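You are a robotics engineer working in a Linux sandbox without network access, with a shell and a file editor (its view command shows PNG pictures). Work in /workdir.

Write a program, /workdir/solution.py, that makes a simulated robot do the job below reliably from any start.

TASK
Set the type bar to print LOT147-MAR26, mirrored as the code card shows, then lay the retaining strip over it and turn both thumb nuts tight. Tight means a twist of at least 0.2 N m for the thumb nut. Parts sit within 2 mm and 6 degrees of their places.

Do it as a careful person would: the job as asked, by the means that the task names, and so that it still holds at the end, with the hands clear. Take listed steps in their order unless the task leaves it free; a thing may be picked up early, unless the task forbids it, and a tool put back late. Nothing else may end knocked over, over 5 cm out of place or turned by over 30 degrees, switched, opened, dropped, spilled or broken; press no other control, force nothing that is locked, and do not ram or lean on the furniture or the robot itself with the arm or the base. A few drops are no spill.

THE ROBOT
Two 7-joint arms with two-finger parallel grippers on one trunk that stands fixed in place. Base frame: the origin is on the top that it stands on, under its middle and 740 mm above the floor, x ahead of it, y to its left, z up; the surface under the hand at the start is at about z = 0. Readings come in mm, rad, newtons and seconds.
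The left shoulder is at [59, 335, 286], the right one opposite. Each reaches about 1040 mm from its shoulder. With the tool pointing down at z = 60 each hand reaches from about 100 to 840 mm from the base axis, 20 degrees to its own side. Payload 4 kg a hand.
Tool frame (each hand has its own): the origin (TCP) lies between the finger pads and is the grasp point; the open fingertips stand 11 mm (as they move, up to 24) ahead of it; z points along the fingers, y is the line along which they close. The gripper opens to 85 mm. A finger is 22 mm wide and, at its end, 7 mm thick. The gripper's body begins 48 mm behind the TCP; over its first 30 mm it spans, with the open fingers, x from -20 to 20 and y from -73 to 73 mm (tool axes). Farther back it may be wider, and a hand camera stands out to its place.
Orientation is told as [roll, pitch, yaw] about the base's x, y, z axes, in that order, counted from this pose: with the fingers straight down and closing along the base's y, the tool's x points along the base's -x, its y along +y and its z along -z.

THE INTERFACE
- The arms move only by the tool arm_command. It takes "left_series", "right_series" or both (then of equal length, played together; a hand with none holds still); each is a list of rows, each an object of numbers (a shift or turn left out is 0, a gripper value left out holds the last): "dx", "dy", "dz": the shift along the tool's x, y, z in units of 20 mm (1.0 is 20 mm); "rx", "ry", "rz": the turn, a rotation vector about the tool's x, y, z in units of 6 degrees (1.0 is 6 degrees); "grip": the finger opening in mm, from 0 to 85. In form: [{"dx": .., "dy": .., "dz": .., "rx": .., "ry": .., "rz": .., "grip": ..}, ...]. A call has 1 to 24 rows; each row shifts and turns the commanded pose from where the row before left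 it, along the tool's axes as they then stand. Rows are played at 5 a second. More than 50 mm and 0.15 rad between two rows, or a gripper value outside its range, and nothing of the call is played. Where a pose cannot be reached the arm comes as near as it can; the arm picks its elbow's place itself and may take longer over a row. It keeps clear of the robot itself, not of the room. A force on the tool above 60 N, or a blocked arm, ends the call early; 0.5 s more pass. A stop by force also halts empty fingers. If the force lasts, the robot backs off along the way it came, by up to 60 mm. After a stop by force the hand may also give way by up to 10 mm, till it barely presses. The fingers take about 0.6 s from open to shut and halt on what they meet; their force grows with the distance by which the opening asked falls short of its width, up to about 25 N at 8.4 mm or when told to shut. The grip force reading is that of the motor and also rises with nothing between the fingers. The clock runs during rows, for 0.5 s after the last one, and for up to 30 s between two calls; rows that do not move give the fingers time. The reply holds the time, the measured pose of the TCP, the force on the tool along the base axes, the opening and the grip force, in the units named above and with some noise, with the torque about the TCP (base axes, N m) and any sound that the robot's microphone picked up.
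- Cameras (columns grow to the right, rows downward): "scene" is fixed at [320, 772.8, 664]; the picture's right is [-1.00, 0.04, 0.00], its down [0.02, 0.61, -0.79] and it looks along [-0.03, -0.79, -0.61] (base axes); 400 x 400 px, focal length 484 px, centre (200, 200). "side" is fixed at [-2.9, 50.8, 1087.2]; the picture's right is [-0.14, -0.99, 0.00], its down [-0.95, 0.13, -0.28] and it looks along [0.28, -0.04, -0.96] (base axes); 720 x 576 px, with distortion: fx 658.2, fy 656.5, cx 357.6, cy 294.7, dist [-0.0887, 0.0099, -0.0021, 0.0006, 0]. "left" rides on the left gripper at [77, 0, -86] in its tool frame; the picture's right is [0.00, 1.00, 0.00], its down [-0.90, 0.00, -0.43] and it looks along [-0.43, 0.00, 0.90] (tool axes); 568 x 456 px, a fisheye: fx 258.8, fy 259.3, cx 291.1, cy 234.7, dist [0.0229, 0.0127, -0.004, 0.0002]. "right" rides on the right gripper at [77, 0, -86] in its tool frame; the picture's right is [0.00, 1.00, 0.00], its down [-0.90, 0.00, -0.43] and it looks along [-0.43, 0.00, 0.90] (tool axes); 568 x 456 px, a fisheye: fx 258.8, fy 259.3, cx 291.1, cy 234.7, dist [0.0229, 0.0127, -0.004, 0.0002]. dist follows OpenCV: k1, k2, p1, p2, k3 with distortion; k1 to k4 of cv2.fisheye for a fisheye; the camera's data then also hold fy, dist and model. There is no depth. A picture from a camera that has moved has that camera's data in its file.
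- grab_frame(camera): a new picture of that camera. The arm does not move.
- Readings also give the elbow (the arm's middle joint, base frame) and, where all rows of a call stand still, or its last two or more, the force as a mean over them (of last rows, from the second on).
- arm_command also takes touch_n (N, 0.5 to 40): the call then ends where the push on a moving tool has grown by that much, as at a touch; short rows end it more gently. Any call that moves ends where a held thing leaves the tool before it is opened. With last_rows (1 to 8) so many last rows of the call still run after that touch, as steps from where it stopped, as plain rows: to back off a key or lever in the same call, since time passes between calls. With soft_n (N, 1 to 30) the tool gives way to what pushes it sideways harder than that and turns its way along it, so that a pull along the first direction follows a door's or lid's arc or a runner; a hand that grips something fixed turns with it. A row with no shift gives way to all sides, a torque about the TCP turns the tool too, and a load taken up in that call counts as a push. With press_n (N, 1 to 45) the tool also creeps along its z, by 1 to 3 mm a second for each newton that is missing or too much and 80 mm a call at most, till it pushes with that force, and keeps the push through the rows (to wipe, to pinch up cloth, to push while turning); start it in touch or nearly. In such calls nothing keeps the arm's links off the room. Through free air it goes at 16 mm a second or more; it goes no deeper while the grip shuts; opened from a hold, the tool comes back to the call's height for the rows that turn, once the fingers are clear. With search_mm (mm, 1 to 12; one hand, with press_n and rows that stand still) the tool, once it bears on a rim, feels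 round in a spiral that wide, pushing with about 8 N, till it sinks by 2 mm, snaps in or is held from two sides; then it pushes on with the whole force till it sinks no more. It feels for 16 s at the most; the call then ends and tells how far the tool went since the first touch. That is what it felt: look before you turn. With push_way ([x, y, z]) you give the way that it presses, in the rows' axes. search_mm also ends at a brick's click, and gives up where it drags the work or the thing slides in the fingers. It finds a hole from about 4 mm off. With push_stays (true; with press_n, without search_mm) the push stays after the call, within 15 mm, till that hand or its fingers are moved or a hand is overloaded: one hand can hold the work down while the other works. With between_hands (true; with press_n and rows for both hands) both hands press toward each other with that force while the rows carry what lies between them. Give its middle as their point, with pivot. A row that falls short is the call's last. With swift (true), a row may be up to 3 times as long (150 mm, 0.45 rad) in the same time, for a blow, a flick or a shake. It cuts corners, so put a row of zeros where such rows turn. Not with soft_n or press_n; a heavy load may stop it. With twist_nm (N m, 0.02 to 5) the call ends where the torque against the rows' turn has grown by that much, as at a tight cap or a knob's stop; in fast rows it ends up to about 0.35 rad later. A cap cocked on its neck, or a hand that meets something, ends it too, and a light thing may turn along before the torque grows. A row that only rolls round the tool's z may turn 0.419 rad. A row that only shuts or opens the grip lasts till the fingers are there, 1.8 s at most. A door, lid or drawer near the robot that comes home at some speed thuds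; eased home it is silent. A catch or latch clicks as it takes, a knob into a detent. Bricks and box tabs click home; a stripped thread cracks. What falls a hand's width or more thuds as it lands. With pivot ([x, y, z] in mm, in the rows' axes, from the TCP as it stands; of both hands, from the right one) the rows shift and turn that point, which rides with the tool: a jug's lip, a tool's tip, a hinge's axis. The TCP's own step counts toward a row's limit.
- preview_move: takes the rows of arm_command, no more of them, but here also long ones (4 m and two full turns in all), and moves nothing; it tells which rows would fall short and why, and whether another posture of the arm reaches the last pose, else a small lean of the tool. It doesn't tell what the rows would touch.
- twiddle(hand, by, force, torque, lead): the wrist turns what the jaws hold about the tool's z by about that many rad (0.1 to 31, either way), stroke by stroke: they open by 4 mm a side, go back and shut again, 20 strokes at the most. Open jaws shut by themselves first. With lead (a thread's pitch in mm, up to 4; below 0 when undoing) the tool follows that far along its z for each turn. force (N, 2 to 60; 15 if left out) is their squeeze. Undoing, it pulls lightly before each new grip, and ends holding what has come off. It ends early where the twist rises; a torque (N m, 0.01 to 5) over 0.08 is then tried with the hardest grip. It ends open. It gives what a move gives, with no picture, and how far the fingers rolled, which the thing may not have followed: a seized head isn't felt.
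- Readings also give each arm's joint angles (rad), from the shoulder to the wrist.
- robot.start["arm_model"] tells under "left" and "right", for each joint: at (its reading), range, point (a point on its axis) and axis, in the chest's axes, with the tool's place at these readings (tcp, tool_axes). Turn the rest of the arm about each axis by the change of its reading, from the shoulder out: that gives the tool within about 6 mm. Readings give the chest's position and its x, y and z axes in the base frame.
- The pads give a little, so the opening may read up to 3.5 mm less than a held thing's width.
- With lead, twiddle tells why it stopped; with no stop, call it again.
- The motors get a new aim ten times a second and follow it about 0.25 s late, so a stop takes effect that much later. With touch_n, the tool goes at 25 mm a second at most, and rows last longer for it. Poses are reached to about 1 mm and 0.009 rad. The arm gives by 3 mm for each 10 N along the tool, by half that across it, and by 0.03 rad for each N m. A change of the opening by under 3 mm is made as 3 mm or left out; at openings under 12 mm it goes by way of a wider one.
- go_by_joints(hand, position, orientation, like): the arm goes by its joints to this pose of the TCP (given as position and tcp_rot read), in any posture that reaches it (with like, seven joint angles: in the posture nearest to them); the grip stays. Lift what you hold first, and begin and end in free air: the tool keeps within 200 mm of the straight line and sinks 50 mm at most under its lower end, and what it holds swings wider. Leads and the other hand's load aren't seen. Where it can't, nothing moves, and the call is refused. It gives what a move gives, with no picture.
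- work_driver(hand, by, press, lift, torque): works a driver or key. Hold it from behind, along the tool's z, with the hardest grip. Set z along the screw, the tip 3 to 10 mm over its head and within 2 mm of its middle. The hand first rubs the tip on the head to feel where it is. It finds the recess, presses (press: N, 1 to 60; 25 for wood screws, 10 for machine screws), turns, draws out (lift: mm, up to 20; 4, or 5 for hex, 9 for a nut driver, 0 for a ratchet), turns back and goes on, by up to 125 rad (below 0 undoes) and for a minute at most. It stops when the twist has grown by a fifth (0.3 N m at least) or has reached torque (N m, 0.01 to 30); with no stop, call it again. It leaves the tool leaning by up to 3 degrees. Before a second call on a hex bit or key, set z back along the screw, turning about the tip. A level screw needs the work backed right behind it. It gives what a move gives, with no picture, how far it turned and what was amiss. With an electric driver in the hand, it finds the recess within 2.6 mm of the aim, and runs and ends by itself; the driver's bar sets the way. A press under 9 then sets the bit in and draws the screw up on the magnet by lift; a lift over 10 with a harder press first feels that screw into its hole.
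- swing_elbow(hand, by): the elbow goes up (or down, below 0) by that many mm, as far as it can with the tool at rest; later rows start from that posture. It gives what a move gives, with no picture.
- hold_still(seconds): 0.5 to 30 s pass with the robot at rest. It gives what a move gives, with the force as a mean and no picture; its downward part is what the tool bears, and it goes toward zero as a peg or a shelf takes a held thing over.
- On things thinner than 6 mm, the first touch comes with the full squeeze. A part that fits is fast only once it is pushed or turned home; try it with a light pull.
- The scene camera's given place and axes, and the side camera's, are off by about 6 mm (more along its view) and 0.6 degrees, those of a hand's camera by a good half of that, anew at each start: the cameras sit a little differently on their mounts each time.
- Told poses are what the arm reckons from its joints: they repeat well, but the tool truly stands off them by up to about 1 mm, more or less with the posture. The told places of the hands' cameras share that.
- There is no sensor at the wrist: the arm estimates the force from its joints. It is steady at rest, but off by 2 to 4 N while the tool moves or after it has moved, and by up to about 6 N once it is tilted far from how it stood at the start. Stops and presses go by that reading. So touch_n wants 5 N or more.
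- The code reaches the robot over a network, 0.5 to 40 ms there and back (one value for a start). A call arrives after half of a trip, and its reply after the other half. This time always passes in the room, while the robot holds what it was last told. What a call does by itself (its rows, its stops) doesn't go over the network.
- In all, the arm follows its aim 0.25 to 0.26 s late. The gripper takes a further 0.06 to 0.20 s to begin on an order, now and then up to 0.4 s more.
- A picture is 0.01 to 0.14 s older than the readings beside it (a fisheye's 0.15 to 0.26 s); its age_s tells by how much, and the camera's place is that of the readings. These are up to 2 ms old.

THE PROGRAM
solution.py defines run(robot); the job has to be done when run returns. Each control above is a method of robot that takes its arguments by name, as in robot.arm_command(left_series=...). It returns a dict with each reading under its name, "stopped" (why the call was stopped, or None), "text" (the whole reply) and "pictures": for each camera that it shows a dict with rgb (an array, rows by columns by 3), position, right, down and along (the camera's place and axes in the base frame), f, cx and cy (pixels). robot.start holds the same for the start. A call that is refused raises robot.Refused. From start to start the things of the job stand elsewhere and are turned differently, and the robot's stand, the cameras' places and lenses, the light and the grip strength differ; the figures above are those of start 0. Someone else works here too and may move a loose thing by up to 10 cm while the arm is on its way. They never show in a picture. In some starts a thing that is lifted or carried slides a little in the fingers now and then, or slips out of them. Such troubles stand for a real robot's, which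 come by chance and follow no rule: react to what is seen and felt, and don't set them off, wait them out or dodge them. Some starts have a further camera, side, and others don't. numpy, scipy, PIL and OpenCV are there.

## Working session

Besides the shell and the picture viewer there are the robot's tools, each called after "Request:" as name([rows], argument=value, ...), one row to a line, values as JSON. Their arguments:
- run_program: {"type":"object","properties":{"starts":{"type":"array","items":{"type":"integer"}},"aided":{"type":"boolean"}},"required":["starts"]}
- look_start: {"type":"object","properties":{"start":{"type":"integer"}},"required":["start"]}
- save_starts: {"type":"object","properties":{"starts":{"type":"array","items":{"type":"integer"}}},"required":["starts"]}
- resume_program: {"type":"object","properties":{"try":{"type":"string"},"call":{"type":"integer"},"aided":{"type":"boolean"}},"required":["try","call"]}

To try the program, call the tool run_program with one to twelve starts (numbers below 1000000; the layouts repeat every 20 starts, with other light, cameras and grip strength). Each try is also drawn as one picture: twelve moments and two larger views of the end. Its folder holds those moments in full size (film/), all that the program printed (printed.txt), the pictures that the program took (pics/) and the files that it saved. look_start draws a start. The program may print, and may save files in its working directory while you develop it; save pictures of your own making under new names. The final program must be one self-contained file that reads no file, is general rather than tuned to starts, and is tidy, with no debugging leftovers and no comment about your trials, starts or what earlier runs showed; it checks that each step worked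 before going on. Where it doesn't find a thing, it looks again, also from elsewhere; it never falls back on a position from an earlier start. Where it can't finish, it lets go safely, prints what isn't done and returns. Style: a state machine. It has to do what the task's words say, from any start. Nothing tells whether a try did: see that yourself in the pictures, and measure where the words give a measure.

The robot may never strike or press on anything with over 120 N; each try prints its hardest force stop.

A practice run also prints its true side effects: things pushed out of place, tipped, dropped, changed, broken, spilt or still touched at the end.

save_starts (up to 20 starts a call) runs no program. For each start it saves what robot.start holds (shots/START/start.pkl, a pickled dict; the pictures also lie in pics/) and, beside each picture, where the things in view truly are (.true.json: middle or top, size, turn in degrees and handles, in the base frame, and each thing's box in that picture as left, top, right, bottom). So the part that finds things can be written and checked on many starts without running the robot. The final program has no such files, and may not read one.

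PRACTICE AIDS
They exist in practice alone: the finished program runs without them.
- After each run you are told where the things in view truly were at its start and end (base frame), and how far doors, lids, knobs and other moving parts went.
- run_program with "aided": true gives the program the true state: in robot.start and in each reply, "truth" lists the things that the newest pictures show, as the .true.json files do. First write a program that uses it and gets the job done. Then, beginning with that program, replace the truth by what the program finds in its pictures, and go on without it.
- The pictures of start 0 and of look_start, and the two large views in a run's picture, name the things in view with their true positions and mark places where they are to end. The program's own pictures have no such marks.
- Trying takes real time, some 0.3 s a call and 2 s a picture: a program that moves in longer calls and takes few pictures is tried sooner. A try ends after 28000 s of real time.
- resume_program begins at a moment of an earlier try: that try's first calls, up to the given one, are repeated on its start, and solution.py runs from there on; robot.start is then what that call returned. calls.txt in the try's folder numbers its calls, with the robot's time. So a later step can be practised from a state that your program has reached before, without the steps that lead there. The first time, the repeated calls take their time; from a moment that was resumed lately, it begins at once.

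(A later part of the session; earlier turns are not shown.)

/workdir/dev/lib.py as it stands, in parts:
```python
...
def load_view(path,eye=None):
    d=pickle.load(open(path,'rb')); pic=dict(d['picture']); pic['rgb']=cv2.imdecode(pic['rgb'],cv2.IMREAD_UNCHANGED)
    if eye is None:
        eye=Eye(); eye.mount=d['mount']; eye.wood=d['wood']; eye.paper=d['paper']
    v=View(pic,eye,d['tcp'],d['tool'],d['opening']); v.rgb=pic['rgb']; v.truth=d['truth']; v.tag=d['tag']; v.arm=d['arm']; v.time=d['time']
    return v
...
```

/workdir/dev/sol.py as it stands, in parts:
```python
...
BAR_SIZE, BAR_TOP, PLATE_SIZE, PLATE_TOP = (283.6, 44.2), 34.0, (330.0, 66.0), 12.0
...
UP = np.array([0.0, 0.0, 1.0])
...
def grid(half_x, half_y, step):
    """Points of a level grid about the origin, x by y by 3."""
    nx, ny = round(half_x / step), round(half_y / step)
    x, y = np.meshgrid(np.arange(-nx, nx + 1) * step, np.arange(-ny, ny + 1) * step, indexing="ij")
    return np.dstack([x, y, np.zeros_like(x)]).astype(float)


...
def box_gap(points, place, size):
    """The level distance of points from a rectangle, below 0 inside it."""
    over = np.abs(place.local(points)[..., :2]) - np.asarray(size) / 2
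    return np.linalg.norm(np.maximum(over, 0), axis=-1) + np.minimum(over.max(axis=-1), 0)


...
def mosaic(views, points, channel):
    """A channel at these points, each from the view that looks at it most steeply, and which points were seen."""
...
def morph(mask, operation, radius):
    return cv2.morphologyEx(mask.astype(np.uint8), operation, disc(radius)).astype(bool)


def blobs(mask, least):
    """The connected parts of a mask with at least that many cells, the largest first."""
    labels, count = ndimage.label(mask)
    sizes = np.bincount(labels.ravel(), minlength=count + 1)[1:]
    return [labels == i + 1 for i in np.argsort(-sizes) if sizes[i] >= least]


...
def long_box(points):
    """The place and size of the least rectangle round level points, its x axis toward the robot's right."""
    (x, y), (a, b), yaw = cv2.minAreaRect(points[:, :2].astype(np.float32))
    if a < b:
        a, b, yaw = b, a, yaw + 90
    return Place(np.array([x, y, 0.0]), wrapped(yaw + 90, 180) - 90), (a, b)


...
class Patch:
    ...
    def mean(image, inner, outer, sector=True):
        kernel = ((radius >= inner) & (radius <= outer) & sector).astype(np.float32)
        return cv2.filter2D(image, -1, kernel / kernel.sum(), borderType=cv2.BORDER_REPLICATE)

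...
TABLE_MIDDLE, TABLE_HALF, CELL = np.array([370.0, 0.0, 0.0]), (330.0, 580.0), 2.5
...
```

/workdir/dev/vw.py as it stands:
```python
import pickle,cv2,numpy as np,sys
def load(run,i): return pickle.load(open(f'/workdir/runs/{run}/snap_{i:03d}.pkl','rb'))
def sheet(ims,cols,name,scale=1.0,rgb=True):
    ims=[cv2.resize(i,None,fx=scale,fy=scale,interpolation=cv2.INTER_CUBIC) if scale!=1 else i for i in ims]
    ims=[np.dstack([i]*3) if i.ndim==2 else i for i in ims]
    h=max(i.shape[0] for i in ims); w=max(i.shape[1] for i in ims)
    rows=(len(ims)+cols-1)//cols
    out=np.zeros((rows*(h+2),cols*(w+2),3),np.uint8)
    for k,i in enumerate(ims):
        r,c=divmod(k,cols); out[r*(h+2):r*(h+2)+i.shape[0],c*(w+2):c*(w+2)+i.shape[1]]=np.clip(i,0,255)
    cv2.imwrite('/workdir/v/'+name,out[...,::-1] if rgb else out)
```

```bash
cd /workdir/runs; head -40 027_start76/log.txt | cut -c1-330; head -8 027_start76/printed.txt
```

```text
grab keys ['stopped', 'text', 'taken', 'truth', 'pictures']
3 v2 t28 c8 l survey: bar [658.7, 313.7, 0.0]@-90.0 strip [345.0, 1.2, 12.0]@-90.0 nuts ['[268.0, -130.5, 0.0]@-90.0', '[167.5, 220.5, 0.0]@-90.0'] specks 21
      call 13 arm_command l [661.9, 426.0, 205.6] F [-3.2, 0.3, 5.8] w 61.4 stopped in row 14 (left hand): the force on the tool passed its limit at 87 N (the readings are from after the stop); the commanded pose is now the measured one {'stops so far': '1, the hardest at 87 N'} 
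   !! Trouble('the left hand was stopped: stopped in row 14 (left hand): the force on the tool passed its limit at 87 N (the readings are from after the stop); the commanded pose is now the measured one')
12 v6 t39 c0 l calibrate: [('left', [0.0, 0.0, 0.0, 0.0, 0.0, 0.0], 'None'), ('right', [0.0, 0.0, 0.0, 0.0, 0.0, 0.0], 'None')]
      call 14 arm_command l [658.7, 426.1, 203.3] F [-9.3, -0.1, 0.8] w 69.9  {'stops so far': '1, the hardest at 87 N'} 
      call 15 arm_command l [658.7, 426.1, 203.3] F [-9.3, -0.2, 0.9] w 69.9  {'stops so far': '1, the hardest at 87 N'} 
13 v6 t42 c0 l recover: 
      call 16 arm_command l [343.0, 145.0, 268.1] F [0.8, -0.3, 0.3] w 84.7  {'stops so far': '1, the hardest at 87 N'} 
      call 18 arm_command l [392.6, 389.7, 277.2] F [0.5, -0.8, 0.8] w 84.7  {'stops so far': '1, the hardest at 87 N'} 
      call 20 arm_command l [386.5, 520.0, 320.6] F [-0.2, -0.5, -1.6] w 84.7  {'stops so far': '1, the hardest at 87 N'} 
      call 21 arm_command r [346.1, -145.6, 289.9] F [-0.2, 0.5, 1.1] w 85.1  {'stops so far': '1, the hardest at 87 N'} 
      call 23 arm_command r [396.0, -390.4, 289.8] F [0.4, 0.5, 1.2] w 85.1  {'stops so far': '1, the hardest at 87 N'} 
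15 v6 t59 c10 r survey: bar [658.7, 313.7, 0.0]@-90.0 strip [345.0, 0.0, 12.0]@-90.0 nuts ['[269.5, -129.0, 0.0]@-90.0', '[167.5, 222.0, 0.0]@-90.0'] specks 23
   !! Trouble('the right hand has no free way')
24 v10 t59 c0 r calibrate: [('left', [0.0, 0.0, 0.0, 0.0, 0.0, 0.0], 'None'), ('right', [0.0, 0.0, 0.0, 0.0, 0.0, 0.0], 'None')]
      call 25 arm_command r [396.0, -390.2, 289.8] F [0.5, 0.7, 1.3] w 85.1  {'stops so far': '1, the hardest at 87 N'} 
      call 26 arm_command r [396.0, -390.2, 289.8] F [0.4, 0.6, 1.2] w 85.1  {'stops so far': '1, the hardest at 87 N'} 
24 v10 t70 c0 r recover: 
      call 27 arm_command r [364.5, -177.5, 289.6] F [-0.3, 0.8, -0.3] w 85.1  {'stops so far': '1, the hardest at 87 N'} 
      call 29 arm_command r [385.6, -434.5, 289.8] F [-0.4, 0.4, 0.8] w 85.1  {'stops so far': '1, the hardest at 87 N'} 
      call 31 arm_command r [390.5, -519.8, 329.2] F [-0.1, 0.4, 0.7] w 85.1  {'stops so far': '1, the hardest at 87 N'} 
      call 32 arm_command l [363.1, 176.7, 282.5] F [-0.6, -1.0, -0.1] w 84.7  {'stops so far': '1, the hardest at 87 N'} 
      call 34 arm_command l [383.4, 434.4, 284.9] F [-0.3, -0.6, -1.0] w 84.7  {'stops so far': '1, the hardest at 87 N'} 
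26 v10 t85 c9 l survey: bar [658.7, 313.7, 0.0]@-90.0 strip [345.0, 0.0, 12.0]@-90.0 nuts ['[269.5, -132.0, 0.0]@-90.0', '[167.5, 220.5, 0.0]@-90.0'] specks 23
      call 36 arm_command l [663.3, 424.3, 207.1] F [-3.0, -0.6, 3.5] w 61.0 stopped in row 14 (left hand): the force on the tool passed its limit at 88 N (the readings are from after the stop); the commanded pose is now the measured one {'stops so far': '2, the hardest at 88 N'} 
   !! Trouble('the left hand was stopped: stopped in row 14 (left hand): the force on the tool passed its limit at 88 N (the readings are from after the stop); the commanded pose is now the measured one')
35 v14 t98 c0 l calibrate: [('left', [0.0, 0.0, 0.0, 0.0, 0.0, 0.0], 'None'), ('right', [0.0, 0.0, 0.0, 0.0, 0.0, 0.0], 'None')]
      call 37 arm_command l [661.9, 424.4, 207.3] F [-3.1, -1.5, 0.2] w 69.9  {'stops so far': '2, the hardest at 88 N'} 
      call 38 arm_command l [661.9, 424.3, 207.3] F [-3.0, -1.5, 0.2] w 69.9  {'stops so far': '2, the hardest at 88 N'} 
36 v14 t100 c0 l recover: 
      call 39 arm_command l [334.7, 110.6, 264.1] F [0.0, 0.4, 0.0] w 84.7  {'stops so far': '2, the hardest at 88 N'} 
      call 41 arm_command l [397.1, 342.7, 275.6] F [-0.5, -1.0, -0.9] w 84.7  {'stops so far': '2, the hardest at 88 N'} 
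      call 43 arm_command l [385.7, 520.0, 319.9] F [0.0, -0.7, 0.3] w 84.7  {'stops so far': '2, the hardest at 88 N'} 
      call 44 arm_command r [338.9, -110.1, 289.1] F [-0.1, 0.5, 1.2] w 85.1  {'stops so far': '2, the hardest at 88 N'} 
      call 46 arm_command r [401.2, -342.3, 289.0] F [-0.2, 0.8, 0.4] w 85.1  {'stops so far': '2, the hardest at 88 N'} 
38 v14 t117 c9 r survey: bar [658.7, 313.7, 0.0]@-90.0 strip [344.1, 1.2, 12.0]@-90.7 nuts ['[268.0, -129.0, 0.0]@-90.0', '[167.5, 222.0, 0.0]@-90.0'] specks 23
   !! Trouble('the right hand has no free way')
47 v18 t117 c0 r calibrate: [('left', [0.0, 0.0, 0.0, 0.0, 0.0, 0.0], 'None'), ('right', [0.0, 0.0, 0.0, 0.0, 0.0, 0.0], 'None')]
      call 48 arm_command r [401.2, -342.2, 288.9] F [-0.3, 0.9, 0.5] w 85.1  {'stops so far': '2, the hardest at 88 N'} 
the left hand was stopped: stopped in row 14 (left hand): the force on the tool passed its limit at 87 N (the readings are from after the stop); the commanded pose is now the measured one
the right hand has no free way
the left hand was stopped: stopped in row 14 (left hand): the force on the tool passed its limit at 88 N (the readings are from after the stop); the commanded pose is now the measured one
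the right hand has no free way
the left hand was stopped: stopped in row 14 (left hand): the force on the tool passed its limit at 91 N (the readings are from after the stop); the commanded pose is now the measured one
the right hand has no free way
the left hand was stopped: stopped in row 12 (left hand): the force on the tool passed its limit at 60 N (the readings are from after the stop); the commanded pose is now the measured one
the right hand has no free way
```

View /workdir/runs/027_start76/film.png

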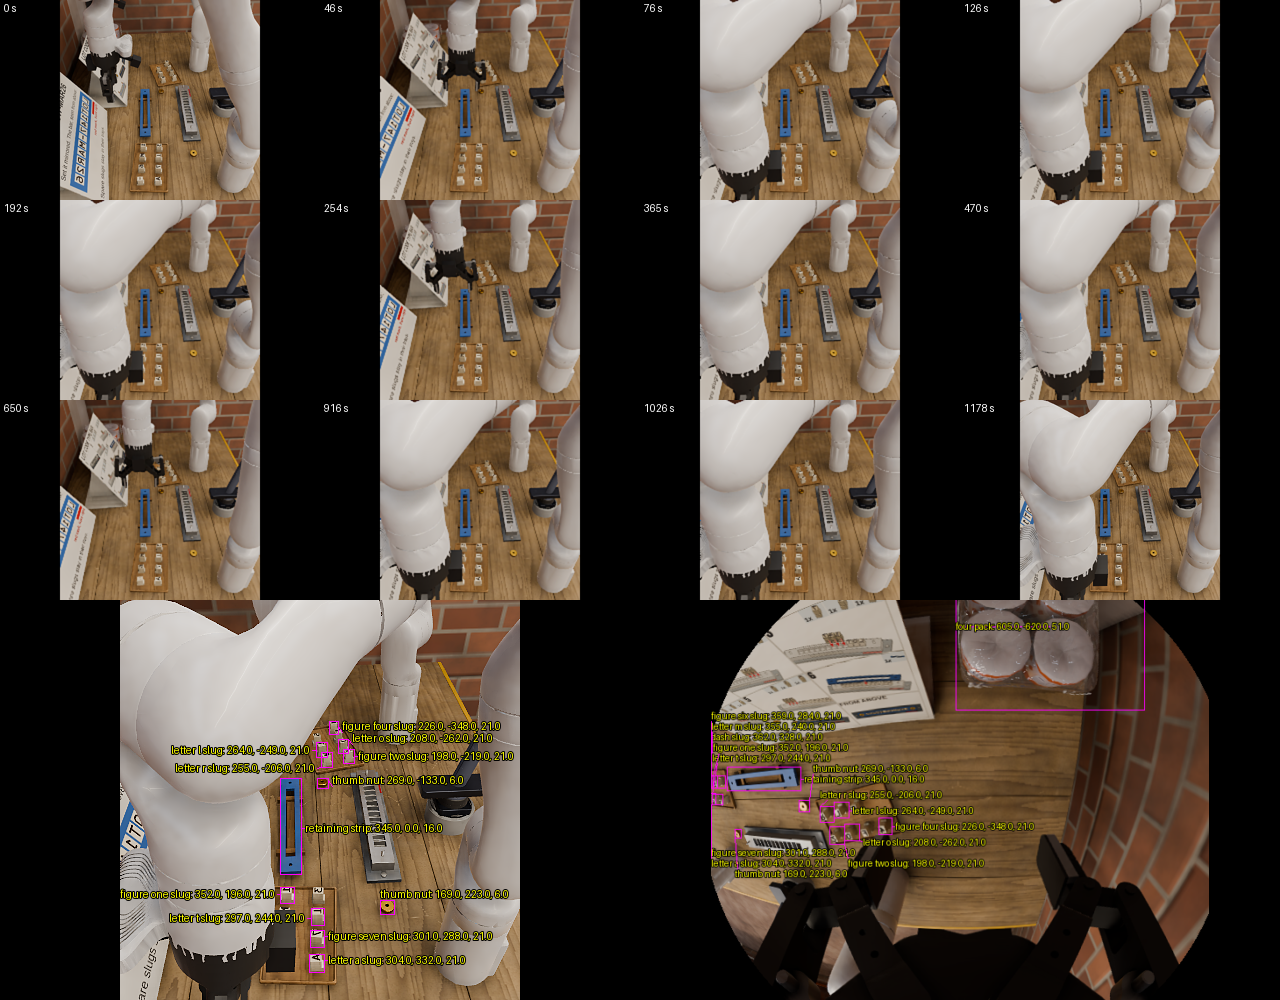

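```bash
cd /workdir/dev; cat > t55.py <<'EOF'
from lib import *
import re
runs=[r for r in sorted(glob.glob('/workdir/runs/0[12]*_*')) if os.path.exists(r+'/view_005.pkl')]
seen=set()
for r in runs:
    key=r.split('_')[-1]
    if key in seen: continue
    try: V=[load_view(f'{r}/view_{i:03d}.pkl') for i in range(2,6)]
    except Exception as e: continue
    if not all(v.tag.startswith('survey') for v in V): continue
    seen.add(key)
    table=grid(*TABLE_HALF,CELL)+TABLE_MIDDLE+18*UP
    tone,sn=mosaic(V,table,'tone')
    grey=morph(sn&(tone>0.55)&(tone<1.7),cv2.MORPH_CLOSE,1)
    out=[]
    for blob in blobs(morph(grey,cv2.MORPH_OPEN,7),1500):
        place,size=long_box(table[blob]); ok=abs(size[0]-PLATE_SIZE[0])<40 and abs(size[1]-PLATE_SIZE[1])<25
        ring=(box_gap(table,place,size)>12)&(box_gap(table,place,size)<28)
        edge=blob[0].any() or blob[-1].any() or blob[:,0].any() or blob[:,-1].any()
        if size[1]<130: out.append(f"{'*' if ok else ' '}{np.round(place.p[:2]).astype(int).tolist()} {size[0]:.0f}x{size[1]:.0f} fill {blob.sum()*CELL**2/size[0]/size[1]:.2f} wood {np.mean((sn&(tone<0.45))[ring]):.2f} {'EDGE' if edge else ''}")
    print(os.path.basename(r),' | '.join(out))
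EOF
python t55.py
```

```text
013_start42  [565, 152] 433x111 fill 0.79 wood 0.61  | *[268, -54] 333x67 fill 0.93 wood 1.00 
014_start41  [567, 93] 420x107 fill 0.83 wood 0.63  | *[267, -104] 328x69 fill 0.96 wood 1.00 
014_start43  [588, 170] 435x103 fill 0.85 wood 0.56  | *[220, -52] 330x67 fill 0.98 wood 1.00 
014_start48 *[263, -100] 326x70 fill 0.94 wood 1.00 
015_start44  [647, 189] 442x113 fill 0.82 wood 1.00 EDGE | *[266, -54] 333x70 fill 0.94 wood 1.00 
015_start45  [567, 127] 426x111 fill 0.79 wood 0.64  | *[217, -101] 329x74 fill 0.88 wood 1.00 
015_start46  [601, 246] 452x108 fill 0.87 wood 0.62  | *[266, 1] 333x67 fill 0.96 wood 1.00 
015_start47  [570, 272] 448x97 fill 0.84 wood 0.61  | *[222, 47] 326x74 fill 0.89 wood 1.00 
015_start49  [626, 199] 441x121 fill 0.82 wood 0.83  | *[267, -52] 325x70 fill 0.93 wood 1.00 
015_start50  [566, 153] 433x96 fill 0.86 wood 0.63  | *[269, -51] 332x68 fill 0.95 wood 1.00 
015_start51  [598, 185] 454x112 fill 0.79 wood 0.65 EDGE | *[266, -52] 336x70 fill 0.95 wood 1.00 
015_start52  [562, 186] 427x96 fill 0.85 wood 0.62  | *[269, -44] 318x68 fill 0.98 wood 1.00 
015_start53  [642, 148] 430x115 fill 0.87 wood 1.00 EDGE | *[266, -56] 332x68 fill 0.99 wood 1.00 
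015_start54  [538, 169] 428x89 fill 0.90 wood 0.63  | *[216, -50] 322x74 fill 0.92 wood 1.00 
015_start55  [571, 186] 434x102 fill 0.85 wood 0.63  | *[219, -50] 315x68 fill 1.00 wood 1.00 
020_start60  [540, 199] 441x86 fill 0.88 wood 0.65  | *[216, 1] 329x71 fill 0.93 wood 1.00  |  [666, 329] 372x68 fill 0.63 wood 0.23 EDGE
020_start61  [568, 94] 428x110 fill 0.86 wood 0.62  | *[266, -101] 332x68 fill 0.99 wood 1.00  |  [671, 24] 232x58 fill 0.86 wood 0.12 EDGE
020_start62  [556, 151] 427x92 fill 0.87 wood 0.63  | *[266, -51] 328x68 fill 0.99 wood 1.00 
020_start63  [582, 172] 424x100 fill 0.86 wood 0.54  | *[219, -50] 315x68 fill 0.99 wood 1.00 
021_start64  [641, 189] 427x117 fill 0.90 wood 1.00 EDGE | *[268, -50] 326x69 fill 0.94 wood 1.00 
021_start66  [600, 239] 445x104 fill 0.85 wood 0.62  | *[268, 0] 321x70 fill 0.94 wood 1.00 
022_start100  [547, 198] 428x88 fill 0.89 wood 0.65  | *[217, -3] 320x69 fill 0.98 wood 1.00  |  [671, 339] 282x58 fill 0.66 wood 0.24 EDGE
022_start101  [569, 92] 420x113 fill 0.77 wood 0.63  | *[266, -105] 330x68 fill 0.98 wood 1.00 
022_start102  [556, 152] 430x97 fill 0.81 wood 0.62  | *[262, -52] 336x72 fill 0.89 wood 1.00 
022_start103  [587, 176] 426x101 fill 0.86 wood 0.56  | *[218, -48] 320x70 fill 0.99 wood 0.99 
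022_start104  [641, 186] 445x124 fill 0.86 wood 1.00 EDGE | *[266, -58] 335x68 fill 0.99 wood 0.99 
022_start105  [558, 125] 429x107 fill 0.82 wood 0.63  | *[212, -101] 327x70 fill 0.98 wood 1.00 
022_start106  [597, 237] 449x106 fill 0.84 wood 0.62  | *[266, 0] 320x68 fill 0.98 wood 1.00 
022_start107  [572, 273] 448x98 fill 0.83 wood 0.61  | *[224, 46] 328x69 fill 0.95 wood 1.00 
022_start108 *[265, -100] 330x72 fill 0.93 wood 1.00 
022_start109  [617, 198] 453x110 fill 0.85 wood 0.71  | *[269, -52] 340x68 fill 0.95 wood 1.00 
023_start67  [564, 266] 452x98 fill 0.88 wood 0.61  | *[217, 49] 323x70 fill 0.96 wood 1.00  |  [667, 358] 251x62 fill 0.80 wood 0.01 EDGE
023_start68 *[266, -98] 335x67 fill 1.00 wood 1.00 
023_start69  [621, 199] 436x117 fill 0.81 wood 0.76  | *[267, -51] 328x69 fill 0.95 wood 1.00 
023_start70  [578, 151] 428x118 fill 0.79 wood 0.64  | *[268, -55] 335x67 fill 0.97 wood 1.00 
024_start0  [551, 201] 431x91 fill 0.89 wood 0.65  | *[220, -1] 318x70 fill 0.98 wood 1.00 
026_start71 *[263, -51] 328x72 fill 0.92 wood 1.00 
026_start72  [557, 179] 432x96 fill 0.88 wood 0.62  | *[266, -54] 328x68 fill 0.97 wood 1.00 
026_start73  [645, 147] 430x119 fill 0.85 wood 1.00 EDGE | *[269, -56] 332x68 fill 0.98 wood 1.00 
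026_start74  [547, 171] 423x106 fill 0.78 wood 0.64  | *[218, -47] 316x72 fill 0.94 wood 1.00 
027_start75  [575, 188] 437x103 fill 0.84 wood 0.63  | *[220, -49] 318x65 fill 1.03 wood 1.00 
027_start76  [520, 202] 430x83 fill 0.87 wood 0.58  | *[659, 314] 362x82 fill 0.75 wood 0.28 EDGE | *[166, 1] 318x68 fill 0.75 wood 1.00 
027_start77  [636, -330] 480x127 fill 0.82 wood 1.00 EDGE |  [609, 185] 447x114 fill 0.79 wood 0.71 EDGE | *[268, -49] 328x65 fill 0.99 wood 1.00 
027_start78  [581, 265] 448x100 fill 0.85 wood 0.61  | *[266, 45] 325x67 fill 0.96 wood 1.00 
```

```bash
cd /workdir/runs; for s in 75 77 78; do echo "=== $s"; grep -n "DROP" 027_start$s/log.txt | head; done; sed -n '/DROP/,$p' 027_start75/log.txt | grep -v "silhouette\|in hand" | cut -c1-260 | head -70
```

```text
=== 75
41:   DROP at [202.3, -86.8, 66.0]@-71.2
87:   DROP at [219.4, -28.9, 66.0]@-71.9
=== 77
38:   DROP at [284.8, 33.1, 66.0]@-88.2
82:   DROP at [283.7, -24.1, 66.0]@-105.4
139:   DROP at [266.1, -111.4, 66.0]@-398.8
166:   DROP at [278.5, -164.9, 66.0]@-529.6
=== 78
37:   DROP at [273.0, 51.3, 66.0]@-90.5
   DROP at [202.3, -86.8, 66.0]@-71.2
   lies [([204.0, -87.0, 51.0], -76.0, 0)]
115 v37 t217 c0 l recover:slug 1 
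      sits False target [215.0, -92.4, 22.0]@-90.2 seen None
      sits False target [215.0, -92.4, 22.0]@-90.2 seen None
118 v37 t220 c0 l check_seat:slug 1 [366.2, 144.5, 4.0]@268.9 true [([204.0, -87.0, 51.0], -76.0, 0)]
122 v39 t235 c9 r survey:slug 1 bar [215.3, -50.5, 0.0]@-90.1 strip [395.0, -50.0, 12.0]@-90.0 nuts ['[286.0, -106.5, 0.0]@-90.1', '[460.0, -12.0, 0.0]@-90.1'] specks 11
131 v43 t235 c0 r calibrate:slug 1 [('left', [2.59, 2.12, 0.93, 0.01, -0.08, 0.11], '[215.15, -49.86, 0.0]@-90.21'), ('right', [-1.37, 1.2, -0.25, 0.0, -0.06, -0.08], '[215.32, -50.46, 0.0]@-90.06')]
131 v43 t251 c1 l search:slug 1 LOTMA-67 specks 6 lumps []
134 v44 t259 c1 r search:slug 1 LOTMARF-24567 specks 1 lumps []
137 v45 t266 c1 l search:slug 1 LOTMARF-234567 specks 0 lumps []
140 v46 t279 c1 r search_bar:slug 1 LOTMARF-234567 specks 0 lumps [[201.0, -86.0]]
147 v49 t284 c9 r examine_lump:slug 1 (0.0,) [203.3, -87.5, 34.0]@105.0 [226.3, -98.5, 110.0]@270.0 q [1.091, 0.293, 0.178, 2.307, -0.096, 0.548, 0.738] true [('letter t slug', [215.0, -109.0, 39.0], -90.0, 0), ('figure one slug', [204.0, -87.0, 51.0], -76.0, 
153 v52 t298 c0 r pick_up:fallen slug [203.3, -87.5, 73.9]@285.0 final False w 18.0
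      call 160 arm_command r [315.2, 10.1, 40.1] F [-0.2, 0.7, 2.4] w 18.0 stopped in row 7 (right hand): TOUCH  
157 v52 t309 c0 r set_down:fallen slug (0.0,) [315.4, 9.4, 0.0]@-90.1 [315.4, 9.4, 70.1]@89.9 q [1.508, 0.752, 0.888, 1.925, -0.778, 0.852, -1.773] true []
      swing {'hand': 'right', 'by': 100.0} [149.0, -326.2, 697.0] [390.3, -519.5, 330.2] time: 321.6|left_position: [389.3, 520.2, 329.9]|left_tcp_rot: [0.001, 0.003, 3.142]|left_ft_force: [0.2, -0.3, -0.1]|left_ft_torque: [-0.3, 0.21, -0.04]|left_gripper_widt
      call 168 swing_elbow r [390.3, -519.5, 330.2] F [0.4, 2.0, -0.2] w 85.3  {'right hand out of reach, approached as far as the arm can': 'row 1'} 
162 v52 t328 c10 l survey:fallen slug bar [215.3, -50.5, 0.0]@-90.1 strip [395.0, -50.0, 12.0]@-90.0 nuts ['[284.5, -108.0, 0.0]@-90.1', '[460.0, -10.5, 0.0]@-90.1'] specks 12
172 v56 t328 c0 l calibrate:fallen slug [('left', [2.59, 2.12, 0.93, 0.01, -0.08, 0.11], '[215.15, -49.86, 0.0]@-90.21'), ('right', [-1.37, 1.2, -0.25, 0.0, -0.06, -0.08], '[215.32, -50.46, 0.0]@-90.06')]
172 v56 t339 c1 l search:slug 1 LOTMA-67 specks 7 lumps []
      swing {'hand': 'left', 'by': 100.0} [137.0, 342.8, 699.0] [390.7, 520.1, 330.2] time: 345.7|left_position: [390.7, 520.1, 330.2]|left_tcp_rot: [0.0, 0.002, 3.138]|left_ft_force: [0.1, -1.1, -2.3]|left_ft_torque: [0.2, 0.07, -0.06]|left_gripper_width: 60.
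      call 176 swing_elbow l [390.7, 520.1, 330.2] F [0.1, -1.1, -2.3] w 60.5  {'left hand out of reach, approached as far as the arm can': 'row 1'} 
174 v57 t349 c1 r search:slug 1 LOTMARF-24567 specks 2 lumps []
178 v58 t353 c2 r search:slug 1 LOTMARF-124567 specks 1 lumps []
180 v59 t363 c2 r find_part:slug 1 [315.3, 10.0, -0.0]@89.6 true [([315.0, 11.0, 17.0], 90.0, 0)]
184 v61 t370 c0 r pick_up:slug 1 [315.3, 7.0, 39.9]@269.6 final True w 18.0
189 v62 t376 c0 r carry:slug 1 
      call 194 arm_command r [215.3, -88.9, 61.0] F [-0.7, 1.4, 2.6] w 18.0 stopped in row 10 (right hand): TOUCH  
192 v63 t383 c0 r put_in:slug 1 
      sits True target [215.2, -92.5, 22.0]@-90.1 seen [215.3, -92.2, 22.0]@-89.7
196 v63 t384 c0 r check_seat:slug 1 [215.2, -92.5, 22.0]@-90.1 true [([215.0, -93.0, 39.0], -90.0, 0)]
198 v64 t392 c1 r find_part:slug 4 [215.9, -429.2, 4.0]@261.8 true [([217.0, -429.0, 21.0], -97.0, 0)]
202 v66 t400 c0 r pick_up:slug 4 [220.1, -429.8, 45.8]@171.8t-15 final False w 14.0
      call 208 arm_command r [319.3, -20.9, 42.1] F [-1.0, 1.5, 1.2] w 14.0 stopped in row 8 (right hand): TOUCH  
206 v66 t408 c0 r set_down:slug 4 
210 v66 t415 c2 r find_part:slug 4 [316.8, -19.5, 4.0]@269.8 true [([317.0, -20.0, 17.0], -90.0, 0)]
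214 v68 t421 c0 r pick_up:slug 4 [316.8, -16.5, 43.9]@269.8 final True w 18.0
   DROP at [219.4, -28.9, 66.0]@-71.9
   lies [([66.0, 46.0, 7.0], 154.0, 90)]
222 v70 t428 c0 r recover:slug 4 
      sits False target [215.3, -76.0, 22.0]@-90.1 seen None
      sits False target [215.3, -76.0, 22.0]@-90.1 seen None
225 v70 t431 c0 r check_seat:slug 4 [316.8, -19.5, 4.0]@269.8 true [([66.0, 45.0, 7.0], -151.0, 90)]
229 v72 t446 c8 l survey:slug 4 bar [215.3, -50.5, 0.0]@-90.1 strip [395.0, -50.0, 12.0]@-90.0 nuts ['[287.5, -106.5, 0.0]@-90.1', '[460.0, -12.0, 0.0]@-90.1'] specks 11
238 v76 t446 c0 l calibrate:slug 4 [('left', [2.59, 2.12, 0.93, 0.01, -0.08, 0.11], '[215.15, -49.86, 0.0]@-90.21'), ('right', [-1.37, 1.2, -0.25, 0.0, -0.06, -0.08], '[215.32, -50.46, 0.0]@-90.06')]
238 v76 t456 c1 l search:slug 4 LOTMA-167 specks 6 lumps []
240 v77 t463 c1 r search:slug 4 LOTMARF-12567 specks 2 lumps []
243 v78 t468 c2 r search:slug 4 LOTMARF-12567 specks 1 lumps [[81.0, 50.0]]
245 v79 t478 c1 l search:slug 4 LOTMARF-123567 specks 0 lumps [[81.0, 50.0]]
   !! Trouble('the left hand has no free way')
248 v80 t485 c1 l examine_lump:slug 4 
252 v82 t487 c0 l recover:slug 4 
254 v82 t503 c8 r survey:slug 4 bar [215.3, -50.5, 0.0]@-90.1 strip [395.0, -51.2, 12.0]@-90.0 nuts ['[286.0, -108.0, 0.0]@-90.1', '[460.0, -10.5, 0.0]@-90.1'] specks 11
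263 v86 t503 c0 r calibrate:slug 4 [('left', [2.59, 2.12, 0.93, 0.01, -0.08, 0.11], '[215.15, -49.86, 0.0]@-90.21'), ('right', [-1.37, 1.2, -0.25, 0.0, -0.06, -0.08], '[215.32, -50.46, 0.0]@-90.06')]
263 v86 t517 c1 l search:slug 4 LOTMA-1367 specks 5 lumps []
266 v87 t524 c1 r search:slug 4 LOTMARF-123567 specks 1 lumps []
269 v88 t529 c2 r search:slug 4 LOTMARF-123567 specks 0 lumps [[81.0, 47.0]]
271 v89 t551 c6 l examine_lump:slug 4 (90.0, 0.0) [65.9, 45.3, 0.0]@30.0 [165.9, 35.3, 110.0]@270.0 q [1.391, 0.342, 0.215, 2.227, -0.131, 0.585, -2.651] true [('figure four slug', [66.0, 45.0, 7.0], -151.0, 90)]
   !! Trouble('no hand can take the fallen slug')
280 v92 t551 c0 l pick_up:fallen slug 
280 v92 t559 c0 l recover:fallen slug 
282 v92 t576 c8 r survey:fallen slug bar [215.3, -50.5, 0.0]@-90.1 strip [395.0, -50.0, 12.0]@-90.0 nuts ['[287.5, -109.5, 0.0]@-90.1', '[460.0, -10.5, 0.0]@-90.1'] specks 11
291 v96 t576 c0 r calibrate:fallen slug [('left', [2.59, 2.12, 0.93, 0.01, -0.08, 0.11], '[215.15, -49.86, 0.0]@-90.21'), ('right', [-1.37, 1.2, -0.25, 0.0, -0.06, -0.08], '[215.32, -50.46, 0.0]@-90.06')]
      swing {'hand': 'right', 'by': 100.0} [135.1, -347.0, 700.1] [390.6, -520.0, 329.5] time: 589.4|left_position: [389.5, 520.0, 329.5]|left_tcp_rot: [0.002, 0.003, 3.138]|left_ft_force: [0.6, -3.0, -1.1]|left_ft_torque: [0.11, -0.15, -0.25]|left_gripper_wid
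      call 293 swing_elbow r [390.6, -520.0, 329.5] F [-0.2, 1.6, -0.2] w 85.3  {'right hand out of reach, approached as far as the arm can': 'row 1'} 
291 v96 t593 c1 l search:slug 4 LOTMA-167 specks 6 lumps []
295 v97 t600 c1 r search:slug 4 LOTMARF-12567 specks 2 lumps []
298 v98 t605 c2 r search:slug 4 LOTMARF-12567 specks 1 lumps [[81.0, 49.0]]
300 v99 t615 c1 l search:slug 4 LOTMARF-123567 specks 0 lumps [[81.0, 49.0]]
```

```bash
cd /workdir/runs; sed -n '139,330p' 027_start77/log.txt | grep -v "in hand\|calibrate:\|swing\|recover:" | cut -c1-250 | head -120
```

```text
   DROP at [266.1, -111.4, 66.0]@-398.8
   lies [([372.0, 78.0, 6.0], 166.0, 0), ([266.0, -115.0, 62.0], 10.0, 12)]
      sits False target [263.7, -173.9, 48.0]@-415.1 seen None
      sits False target [263.7, -173.9, 48.0]@-415.1 seen None
351 v99 t664 c0 r check_seat:right thumb nut [514.0, -325.5, 0.0]@-90.1 true [([372.0, 78.0, 6.0], 166.0, 0), ([263.0, -116.0, 61.0], 14.0, 10)]
355 v101 t679 c8 l survey:right thumb nut bar [263.9, -50.4, 0.0]@-90.1 strip [263.9, -50.4, 34.0]@-90.1 nuts ['[389.5, -294.0, 0.0]@-90.1', '[371.5, 79.5, 0.0]@-90.1'] specks 10
364 v105 t693 c1 l find_part:right thumb nut [323.5, -295.5, 0.0]@-90.1 true [([372.0, 78.0, 6.0], 166.0, 0), ([263.0, -116.0, 61.0], 14.0, 10)]
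367 v106 t706 c1 r find_part:right thumb nut [428.5, -372.0, 0.0]@-90.1 true [([372.0, 78.0, 6.0], 166.0, 0), ([263.0, -116.0, 61.0], 14.0, 10)]
      unevenness 0.016
      unevenness 0.130
371 v107 t717 c1 r find_part:right thumb nut [411.6, -380.6, 4.0]@-90.1 true [([372.0, 78.0, 6.0], 166.0, 0), ([263.0, -116.0, 61.0], 14.0, 10)]
      silhouette -0.16 1 [414.6, -380.6, 4.0]@90.0
      silhouette -0.16 1 [413.6, -380.6, 4.0]@90.0
      unevenness 0.013
      unevenness 0.017
      unevenness 0.034
376 v109 t722 c2 r examine_nut:right thumb nut 
382 v112 t732 c1 r pick_up:right thumb nut [408.6, -385.9, 32.6]@269.9t15 final False w 24.8
      call 388 arm_command r [364.1, -25.5, 28.0] F [-0.5, 1.7, 1.2] w 24.8 stopped in row 8 (right hand): TOUCH  
386 v112 t740 c0 r set_down:right thumb nut 
390 v112 t744 c0 r find_part:right thumb nut [371.4, 78.4, 0.0]@-90.1 true [([372.0, 78.0, 6.0], 166.0, 0), ([263.0, -116.0, 61.0], 14.0, 10)]
      unevenness 0.003
      unevenness 0.010
392 v113 t748 c1 r find_part:right thumb nut [371.4, 78.0, 0.0]@-90.1 true [([372.0, 78.0, 6.0], 166.0, 0), ([263.0, -116.0, 61.0], 14.0, 10)]
396 v115 t755 c0 r pick_up:right thumb nut [371.4, 78.0, 26.6]@359.9 final True w 25.6
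   DROP at [278.5, -164.9, 66.0]@-529.6
   lies [([280.0, -161.0, 48.0], 88.0, 0), ([263.0, -116.0, 61.0], 14.0, 10)]
      sits False target [263.7, -173.9, 48.0]@-505.1 seen None
      sits False target [263.7, -173.9, 48.0]@-505.1 seen None
407 v117 t766 c0 r check_seat:right thumb nut [371.4, 78.0, 0.0]@-90.1 true [([280.0, -161.0, 48.0], 88.0, 0), ([263.0, -116.0, 61.0], 14.0, 10)]
411 v119 t781 c9 l survey:right thumb nut bar [263.9, -50.4, 0.0]@-90.1 strip [263.9, -50.4, 34.0]@-90.1 nuts ['None', 'None'] specks 10
420 v123 t803 c1 r search_bar:right thumb nut LOT14 specks 10 lumps []
      silhouette 0.10 0 [260.9, -121.4, 42.0]@45.0
      silhouette 0.17 0 [262.9, -116.4, 56.0]@75.0
      silhouette 0.18 0 [262.9, -116.4, 56.0]@10.0
   !! Trouble('the right thumb nut is no longer where it was')
427 v126 t808 c3 r examine_nut:right thumb nut 
435 v129 t827 c9 l survey:right thumb nut bar [263.9, -50.4, 0.0]@-90.1 strip [263.9, -50.4, 34.0]@-90.1 nuts ['None', '[335.5, -307.5, 0.0]@-90.1'] specks 10
444 v133 t851 c1 r search_bar:right thumb nut LOT14 specks 10 lumps []
      silhouette 0.10 0 [260.9, -121.4, 42.0]@60.0
      silhouette 0.16 0 [262.9, -116.4, 56.0]@15.0
      silhouette 0.17 0 [262.9, -116.4, 56.0]@80.0
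   !! Trouble('the right thumb nut is no longer where it was')
452 v136 t856 c3 r examine_nut:right thumb nut 
460 v139 t875 c10 l survey:right thumb nut bar [263.9, -50.4, 0.0]@-90.1 strip [263.9, -50.4, 34.0]@-90.1 nuts ['None', 'None'] specks 10
469 v143 t897 c1 r search_bar:right thumb nut LOT14 specks 10 lumps []
      silhouette 0.11 0 [260.9, -121.4, 42.0]@30.0
      silhouette 0.18 0 [262.9, -116.4, 56.0]@15.0
      silhouette 0.18 0 [262.9, -116.4, 56.0]@10.0
   !! Trouble('the right thumb nut is no longer where it was')
476 v146 t902 c3 r examine_nut:right thumb nut 
484 v149 t921 c9 l survey:right thumb nut bar [263.9, -50.4, 0.0]@-90.1 strip [263.9, -50.4, 34.0]@-90.1 nuts ['None', 'None'] specks 10
493 v153 t943 c1 r search_bar:right thumb nut LOT14 specks 10 lumps []
      silhouette 0.10 0 [260.9, -121.4, 42.0]@30.0
      silhouette 0.16 0 [262.9, -116.4, 56.0]@45.0
      silhouette 0.17 0 [262.9, -116.4, 56.0]@10.0
   !! Trouble('the right thumb nut is no longer where it was')
500 v156 t948 c3 r examine_nut:right thumb nut 
508 v159 t968 c9 l survey:right thumb nut bar [263.9, -50.4, 0.0]@-90.1 strip [263.9, -50.4, 34.0]@-90.1 nuts ['None', '[389.5, -294.0, 0.0]@-90.1'] specks 10
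517 v163 t990 c1 r search_bar:right thumb nut LOT14 specks 10 lumps []
      silhouette 0.10 0 [260.9, -122.4, 42.0]@30.0
      silhouette 0.15 0 [262.9, -116.4, 56.0]@45.0
      silhouette 0.16 0 [262.9, -116.4, 56.0]@10.0
   !! Trouble('the right thumb nut is no longer where it was')
524 v166 t994 c3 r examine_nut:right thumb nut 
532 v169 t1013 c9 l survey:right thumb nut bar [263.9, -50.4, 0.0]@-90.1 strip [263.9, -50.4, 34.0]@-90.1 nuts ['None', 'None'] specks 10
541 v173 t1035 c1 r search_bar:right thumb nut LOT14 specks 10 lumps []
      silhouette 0.18 1 [264.9, -118.4, 42.0]@210.0
      silhouette 0.17 0 [262.9, -116.4, 56.0]@15.0
      silhouette 0.16 1 [264.9, -118.4, 42.0]@205.0
   !! Trouble('the right thumb nut is no longer where it was')
548 v176 t1039 c2 r examine_nut:right thumb nut 
556 v179 t1058 c9 l survey:right thumb nut bar [263.9, -50.4, 0.0]@-90.1 strip [263.9, -50.4, 34.0]@-90.1 nuts ['None', 'None'] specks 10
565 v183 t1080 c1 r search_bar:right thumb nut LOT14 specks 10 lumps []
      silhouette 0.12 0 [260.9, -121.4, 42.0]@60.0
      silhouette 0.16 0 [262.9, -116.4, 56.0]@15.0
      silhouette 0.16 0 [262.9, -116.4, 56.0]@80.0
   !! Trouble('the right thumb nut is no longer where it was')
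572 v186 t1085 c3 r examine_nut:right thumb nut 
580 v189 t1105 c10 l survey:right thumb nut bar [263.9, -50.4, 0.0]@-90.1 strip [263.9, -50.4, 34.0]@-90.1 nuts ['None', '[389.5, -292.5, 0.0]@-90.1'] specks 10
589 v193 t1128 c1 r search_bar:right thumb nut LOT14 specks 10 lumps []
      silhouette 0.13 1 [263.9, -118.4, 34.0]@210.0
      silhouette 0.16 1 [264.9, -117.4, 42.0]@210.0
      silhouette 0.17 0 [261.9, -116.4, 56.0]@60.0
      silhouette 0.19 0 [262.9, -116.4, 56.0]@65.0
      unevenness 0.085
      unevenness 0.063
      unevenness 0.049
596 v196 t1133 c3 r examine_nut:right thumb nut (180.0, 90.0, 0.0) [268.9, -125.4, 45.0]@-90.1 [290.9, -134.4, 110.0]@270.0 q [0.742, 0.321, 0.049, 2.255, -0.023, 0.564, 0.894] true [('letter l slug', [265.0, -143.0, 39.0], -90.0, 0), ('letter o slug
602 v199 t1149 c1 l pick_up:fallen thumb nut [268.9, -130.8, 73.6]@89.9t-15 final False w 25.2
      call 609 arm_command l [509.8, -53.6, 25.7] F [1.3, 1.2, 0.9] w 25.2 stopped in row 8 (left hand): TOUCH  
607 v199 t1157 c0 l set_down:fallen thumb nut (180.0, 90.0, 0.0) [513.9, -50.8, 0.0]@211.6 [509.3, -53.6, 55.7]@31.6t-15 q [0.747, 0.897, -0.171, 1.356, 0.503, 0.913, 1.421] true []
   !! Trouble('the fingers did not close on the fallen thumb nut')
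611 v199 t1178 c0 r turn_over:fallen thumb nut (180.0, 90.0, 0.0) [513.9, -50.8, 0.0]@211.6 [501.4, -58.4, 24.1]@211.6t56 q [-0.01, 1.288, -0.737, 2.407, -0.169, -1.391, 0.773] true []
627 v199 t1201 c9 l survey:fallen thumb nut bar [263.9, -50.4, 0.0]@-90.1 strip [263.9, -50.4, 34.0]@-90.1 nuts ['None', '[521.0, -45.0, 0.0]@-90.1'] specks 10
639 v203 t1223 c1 r search_bar:right thumb nut LOT14 specks 10 lumps []
      silhouette -0.12 1 [278.9, -173.4, 0.0]@225.0
      silhouette -0.12 1 [277.9, -168.4, 12.0]@255.0
      silhouette 0.04 1 [278.9, -163.4, 34.0]@270.0
      silhouette 0.01 1 [282.9, -158.4, 42.0]@225.0
      silhouette -0.09 1 [284.9, -152.4, 56.0]@210.0
      silhouette -0.01 1 [283.9, -159.4, 42.0]@215.0
      unevenness 0.071
      unevenness 0.086
      unevenness 0.090
646 v206 t1228 c5 r examine_nut:right thumb nut (180.0, 90.0, 0.0) [281.9, -162.2, 45.0]@-90.1 [309.9, -175.4, 110.0]@270.0 q [0.524, 0.312, -0.038, 2.274, 0.03, 0.557, 0.981] true [('letter l slug', [265.0, -143.0, 39.0], -90.0, 0), ('thumb nut', [2
652 v209 t1239 c1 r pick_up:fallen thumb nut [281.9, -156.9, 73.6]@269.9t-15 final False w 26.0
      call 658 arm_command r [398.0, 73.6, 30.9] F [-0.7, 0.8, 1.8] w 26.0 stopped in row 7 (right hand): TOUCH  
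656 v209 t1246 c0 r set_down:fallen thumb nut (180.0, 90.0, 0.0) [394.0, 69.4, 0.0]@230.1 [397.5, 73.5, 60.9]@230.1t-15 q [0.977, 0.955, 0.218, 1.199, -0.169, 1.272, 0.122] true []
660 v209 t1257 c0 r turn_over:fallen thumb nut (90.0, 0.0) [394.0, 69.4, 0.0]@230.1 [385.3, 58.9, 74.0]@230.1t47 q [0.529, 0.801, -0.469, 2.4, -0.29, -0.871, 0.442] true []
      call 677 arm_command r [411.9, -162.4, 26.7] F [-0.8, 0.3, 2.9] w 26.0 stopped in row 7 (right hand): TOUCH  ('q', [0.682, 1.145, 0.494, 1.258, -0.337, 1.588, 0.291], [362.0, -91.8, 456.9])
669 v209 t1270 c0 r set_down:fallen thumb nut (90.0, 0.0) [393.7, -170.6, 0.0]@205.5 [411.7, -162.0, 56.7]@205.5t-43 q [0.686, 1.091, 0.497, 1.264, -0.316, 1.63, 0.288] true []
679 v209 t1270 c0 r turn_over:fallen thumb nut (90.0, 0.0) [393.7, -170.6, 0.0]@205.5 [411.7, -162.0, 56.7]@205.5t-43 q [0.686, 1.091, 0.497, 1.264, -0.316, 1.63, 0.288] true []
679 v209 t1280 c1 r pick_up:fallen thumb nut [393.7, -170.6, 35.1]@205.5 final False w 25.6
      call 689 arm_command r [393.9, -170.2, 35.5] F [-1.7, 0.1, 2.5] w 25.2 stopped in row 7 (right hand): TOUCH  
687 v209 t1288 c0 r set_down:fallen thumb nut (90.0, 0.0) [393.7, -170.6, 0.0]@123.7 [393.7, -170.6, 65.5]@123.7 q [1.068, 0.679, 0.904, 2.114, -0.819, 0.744, -0.604] true []
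691 v209 t1309 c0 l turn_over:fallen thumb nut (0.0,) [393.7, -170.6, 0.0]@123.7 [381.7, -152.6, 72.1]@123.7t56 q [0.803, 0.888, -0.244, 2.262, -0.108, -0.981, 0.236] true []
      call 714 arm_command l [370.5, -88.5, 27.6] F [0.2, -0.1, 1.2] w 25.6 stopped in row 8 (left hand): TOUCH  ('q', [0.97, 1.281, 0.133, 0.686, -0.101, 1.77, 0.052], [292.0, 0.2, 405.0])
707 v209 t1321 c0 l set_down:fallen thumb nut (0.0,) [363.8, -80.6, 0.0]@126.5 [370.4, -89.5, 57.6]@126.5t-34 q [0.97, 1.239, 0.131, 0.681, -0.096, 1.815, 0.052] true []
716 v209 t1339 c7 r survey:fallen thumb nut bar [263.9, -50.4, 0.0]@-90.1 strip [263.9, -50.4, 34.0]@-90.1 nuts ['[362.5, -79.5, 0.0]@-90.1', '[529.0, -42.0, 0.0]@-90.1'] specks 10
```

```bash
cd /workdir/runs; sed -n '37,75p' 027_start78/log.txt | grep -v "in hand\|calibrate:\|swing\|recover:" | cut -c1-250 | head -30
```

```text
   DROP at [273.0, 51.3, 66.0]@-90.5
   lies [([273.0, 48.0, 51.0], -86.0, 0)]
      sits False target [265.6, 7.4, 22.0]@-90.0 seen None
      sits False target [265.6, 7.4, 22.0]@-90.0 seen None
105 v35 t207 c0 l check_seat:slug 1 [439.4, 236.2, 4.0]@271.7 true [([273.0, 48.0, 51.0], -86.0, 0)]
109 v37 t222 c9 r survey:slug 1 bar [265.6, 50.1, 0.0]@-90.0 strip [446.2, 50.0, 12.0]@-90.0 nuts ['[343.0, 109.5, 0.0]@-90.0', '[289.0, 279.0, 0.0]@-90.0'] specks 12
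118 v41 t239 c1 l search:slug 1 LOTMA-67 specks 7 lumps []
122 v42 t247 c1 r search:slug 1 LOTMARF-24567 specks 2 lumps []
125 v43 t254 c1 l search:slug 1 LOTMARF-234567 specks 0 lumps [[297.0, 287.0]]
      silhouette -0.78 0 [286.0, 279.6, 0.0]@165.0
      silhouette -0.78 0 [286.0, 280.6, 0.0]@140.0
128 v44 t260 c6 l examine_lump:slug 1 
134 v47 t278 c1 r search_bar:slug 1 LOTMARF-234567 specks 0 lumps [[274.0, 47.0]]
      silhouette 0.04 3 [267.6, 42.1, 12.0]@105.0
      silhouette 0.23 0 [272.6, 49.1, 34.0]@90.0
      silhouette 0.24 0 [273.6, 48.1, 34.0]@95.0
141 v50 t290 c5 l examine_lump:slug 1 
150 v53 t312 c10 r survey:slug 1 bar [265.6, 50.1, 0.0]@-90.0 strip [446.2, 50.0, 12.0]@-90.0 nuts ['[343.0, 109.5, 0.0]@-90.0', '[287.5, 279.0, 0.0]@-90.0'] specks 11
159 v57 t328 c1 l search:slug 1 LOTMA-67 specks 6 lumps []
162 v58 t335 c1 r search:slug 1 LOTMARF-24567 specks 1 lumps []
165 v59 t342 c1 l search:slug 1 LOTMARF-234567 specks 0 lumps []
168 v60 t355 c1 r search_bar:slug 1 LOTMARF-234567 specks 0 lumps [[274.0, 47.0]]
      silhouette 0.04 3 [267.6, 42.1, 12.0]@105.0
      silhouette 0.24 0 [273.6, 48.1, 34.0]@90.0
      silhouette 0.26 0 [272.6, 48.1, 34.0]@95.0
175 v63 t368 c5 l examine_lump:slug 1 
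184 v66 t389 c8 r survey:slug 1 bar [265.6, 50.1, 0.0]@-90.0 strip [446.2, 51.2, 12.0]@-90.0 nuts ['[343.0, 108.0, 0.0]@-90.0', '[287.5, 279.0, 0.0]@-90.0'] specks 11
193 v70 t404 c1 l search:slug 1 LOTMA-67 specks 6 lumps []
196 v71 t411 c1 r search:slug 1 LOTMARF-24567 specks 1 lumps []
199 v72 t419 c1 l search:slug 1 LOTMARF-234567 specks 0 lumps []
```

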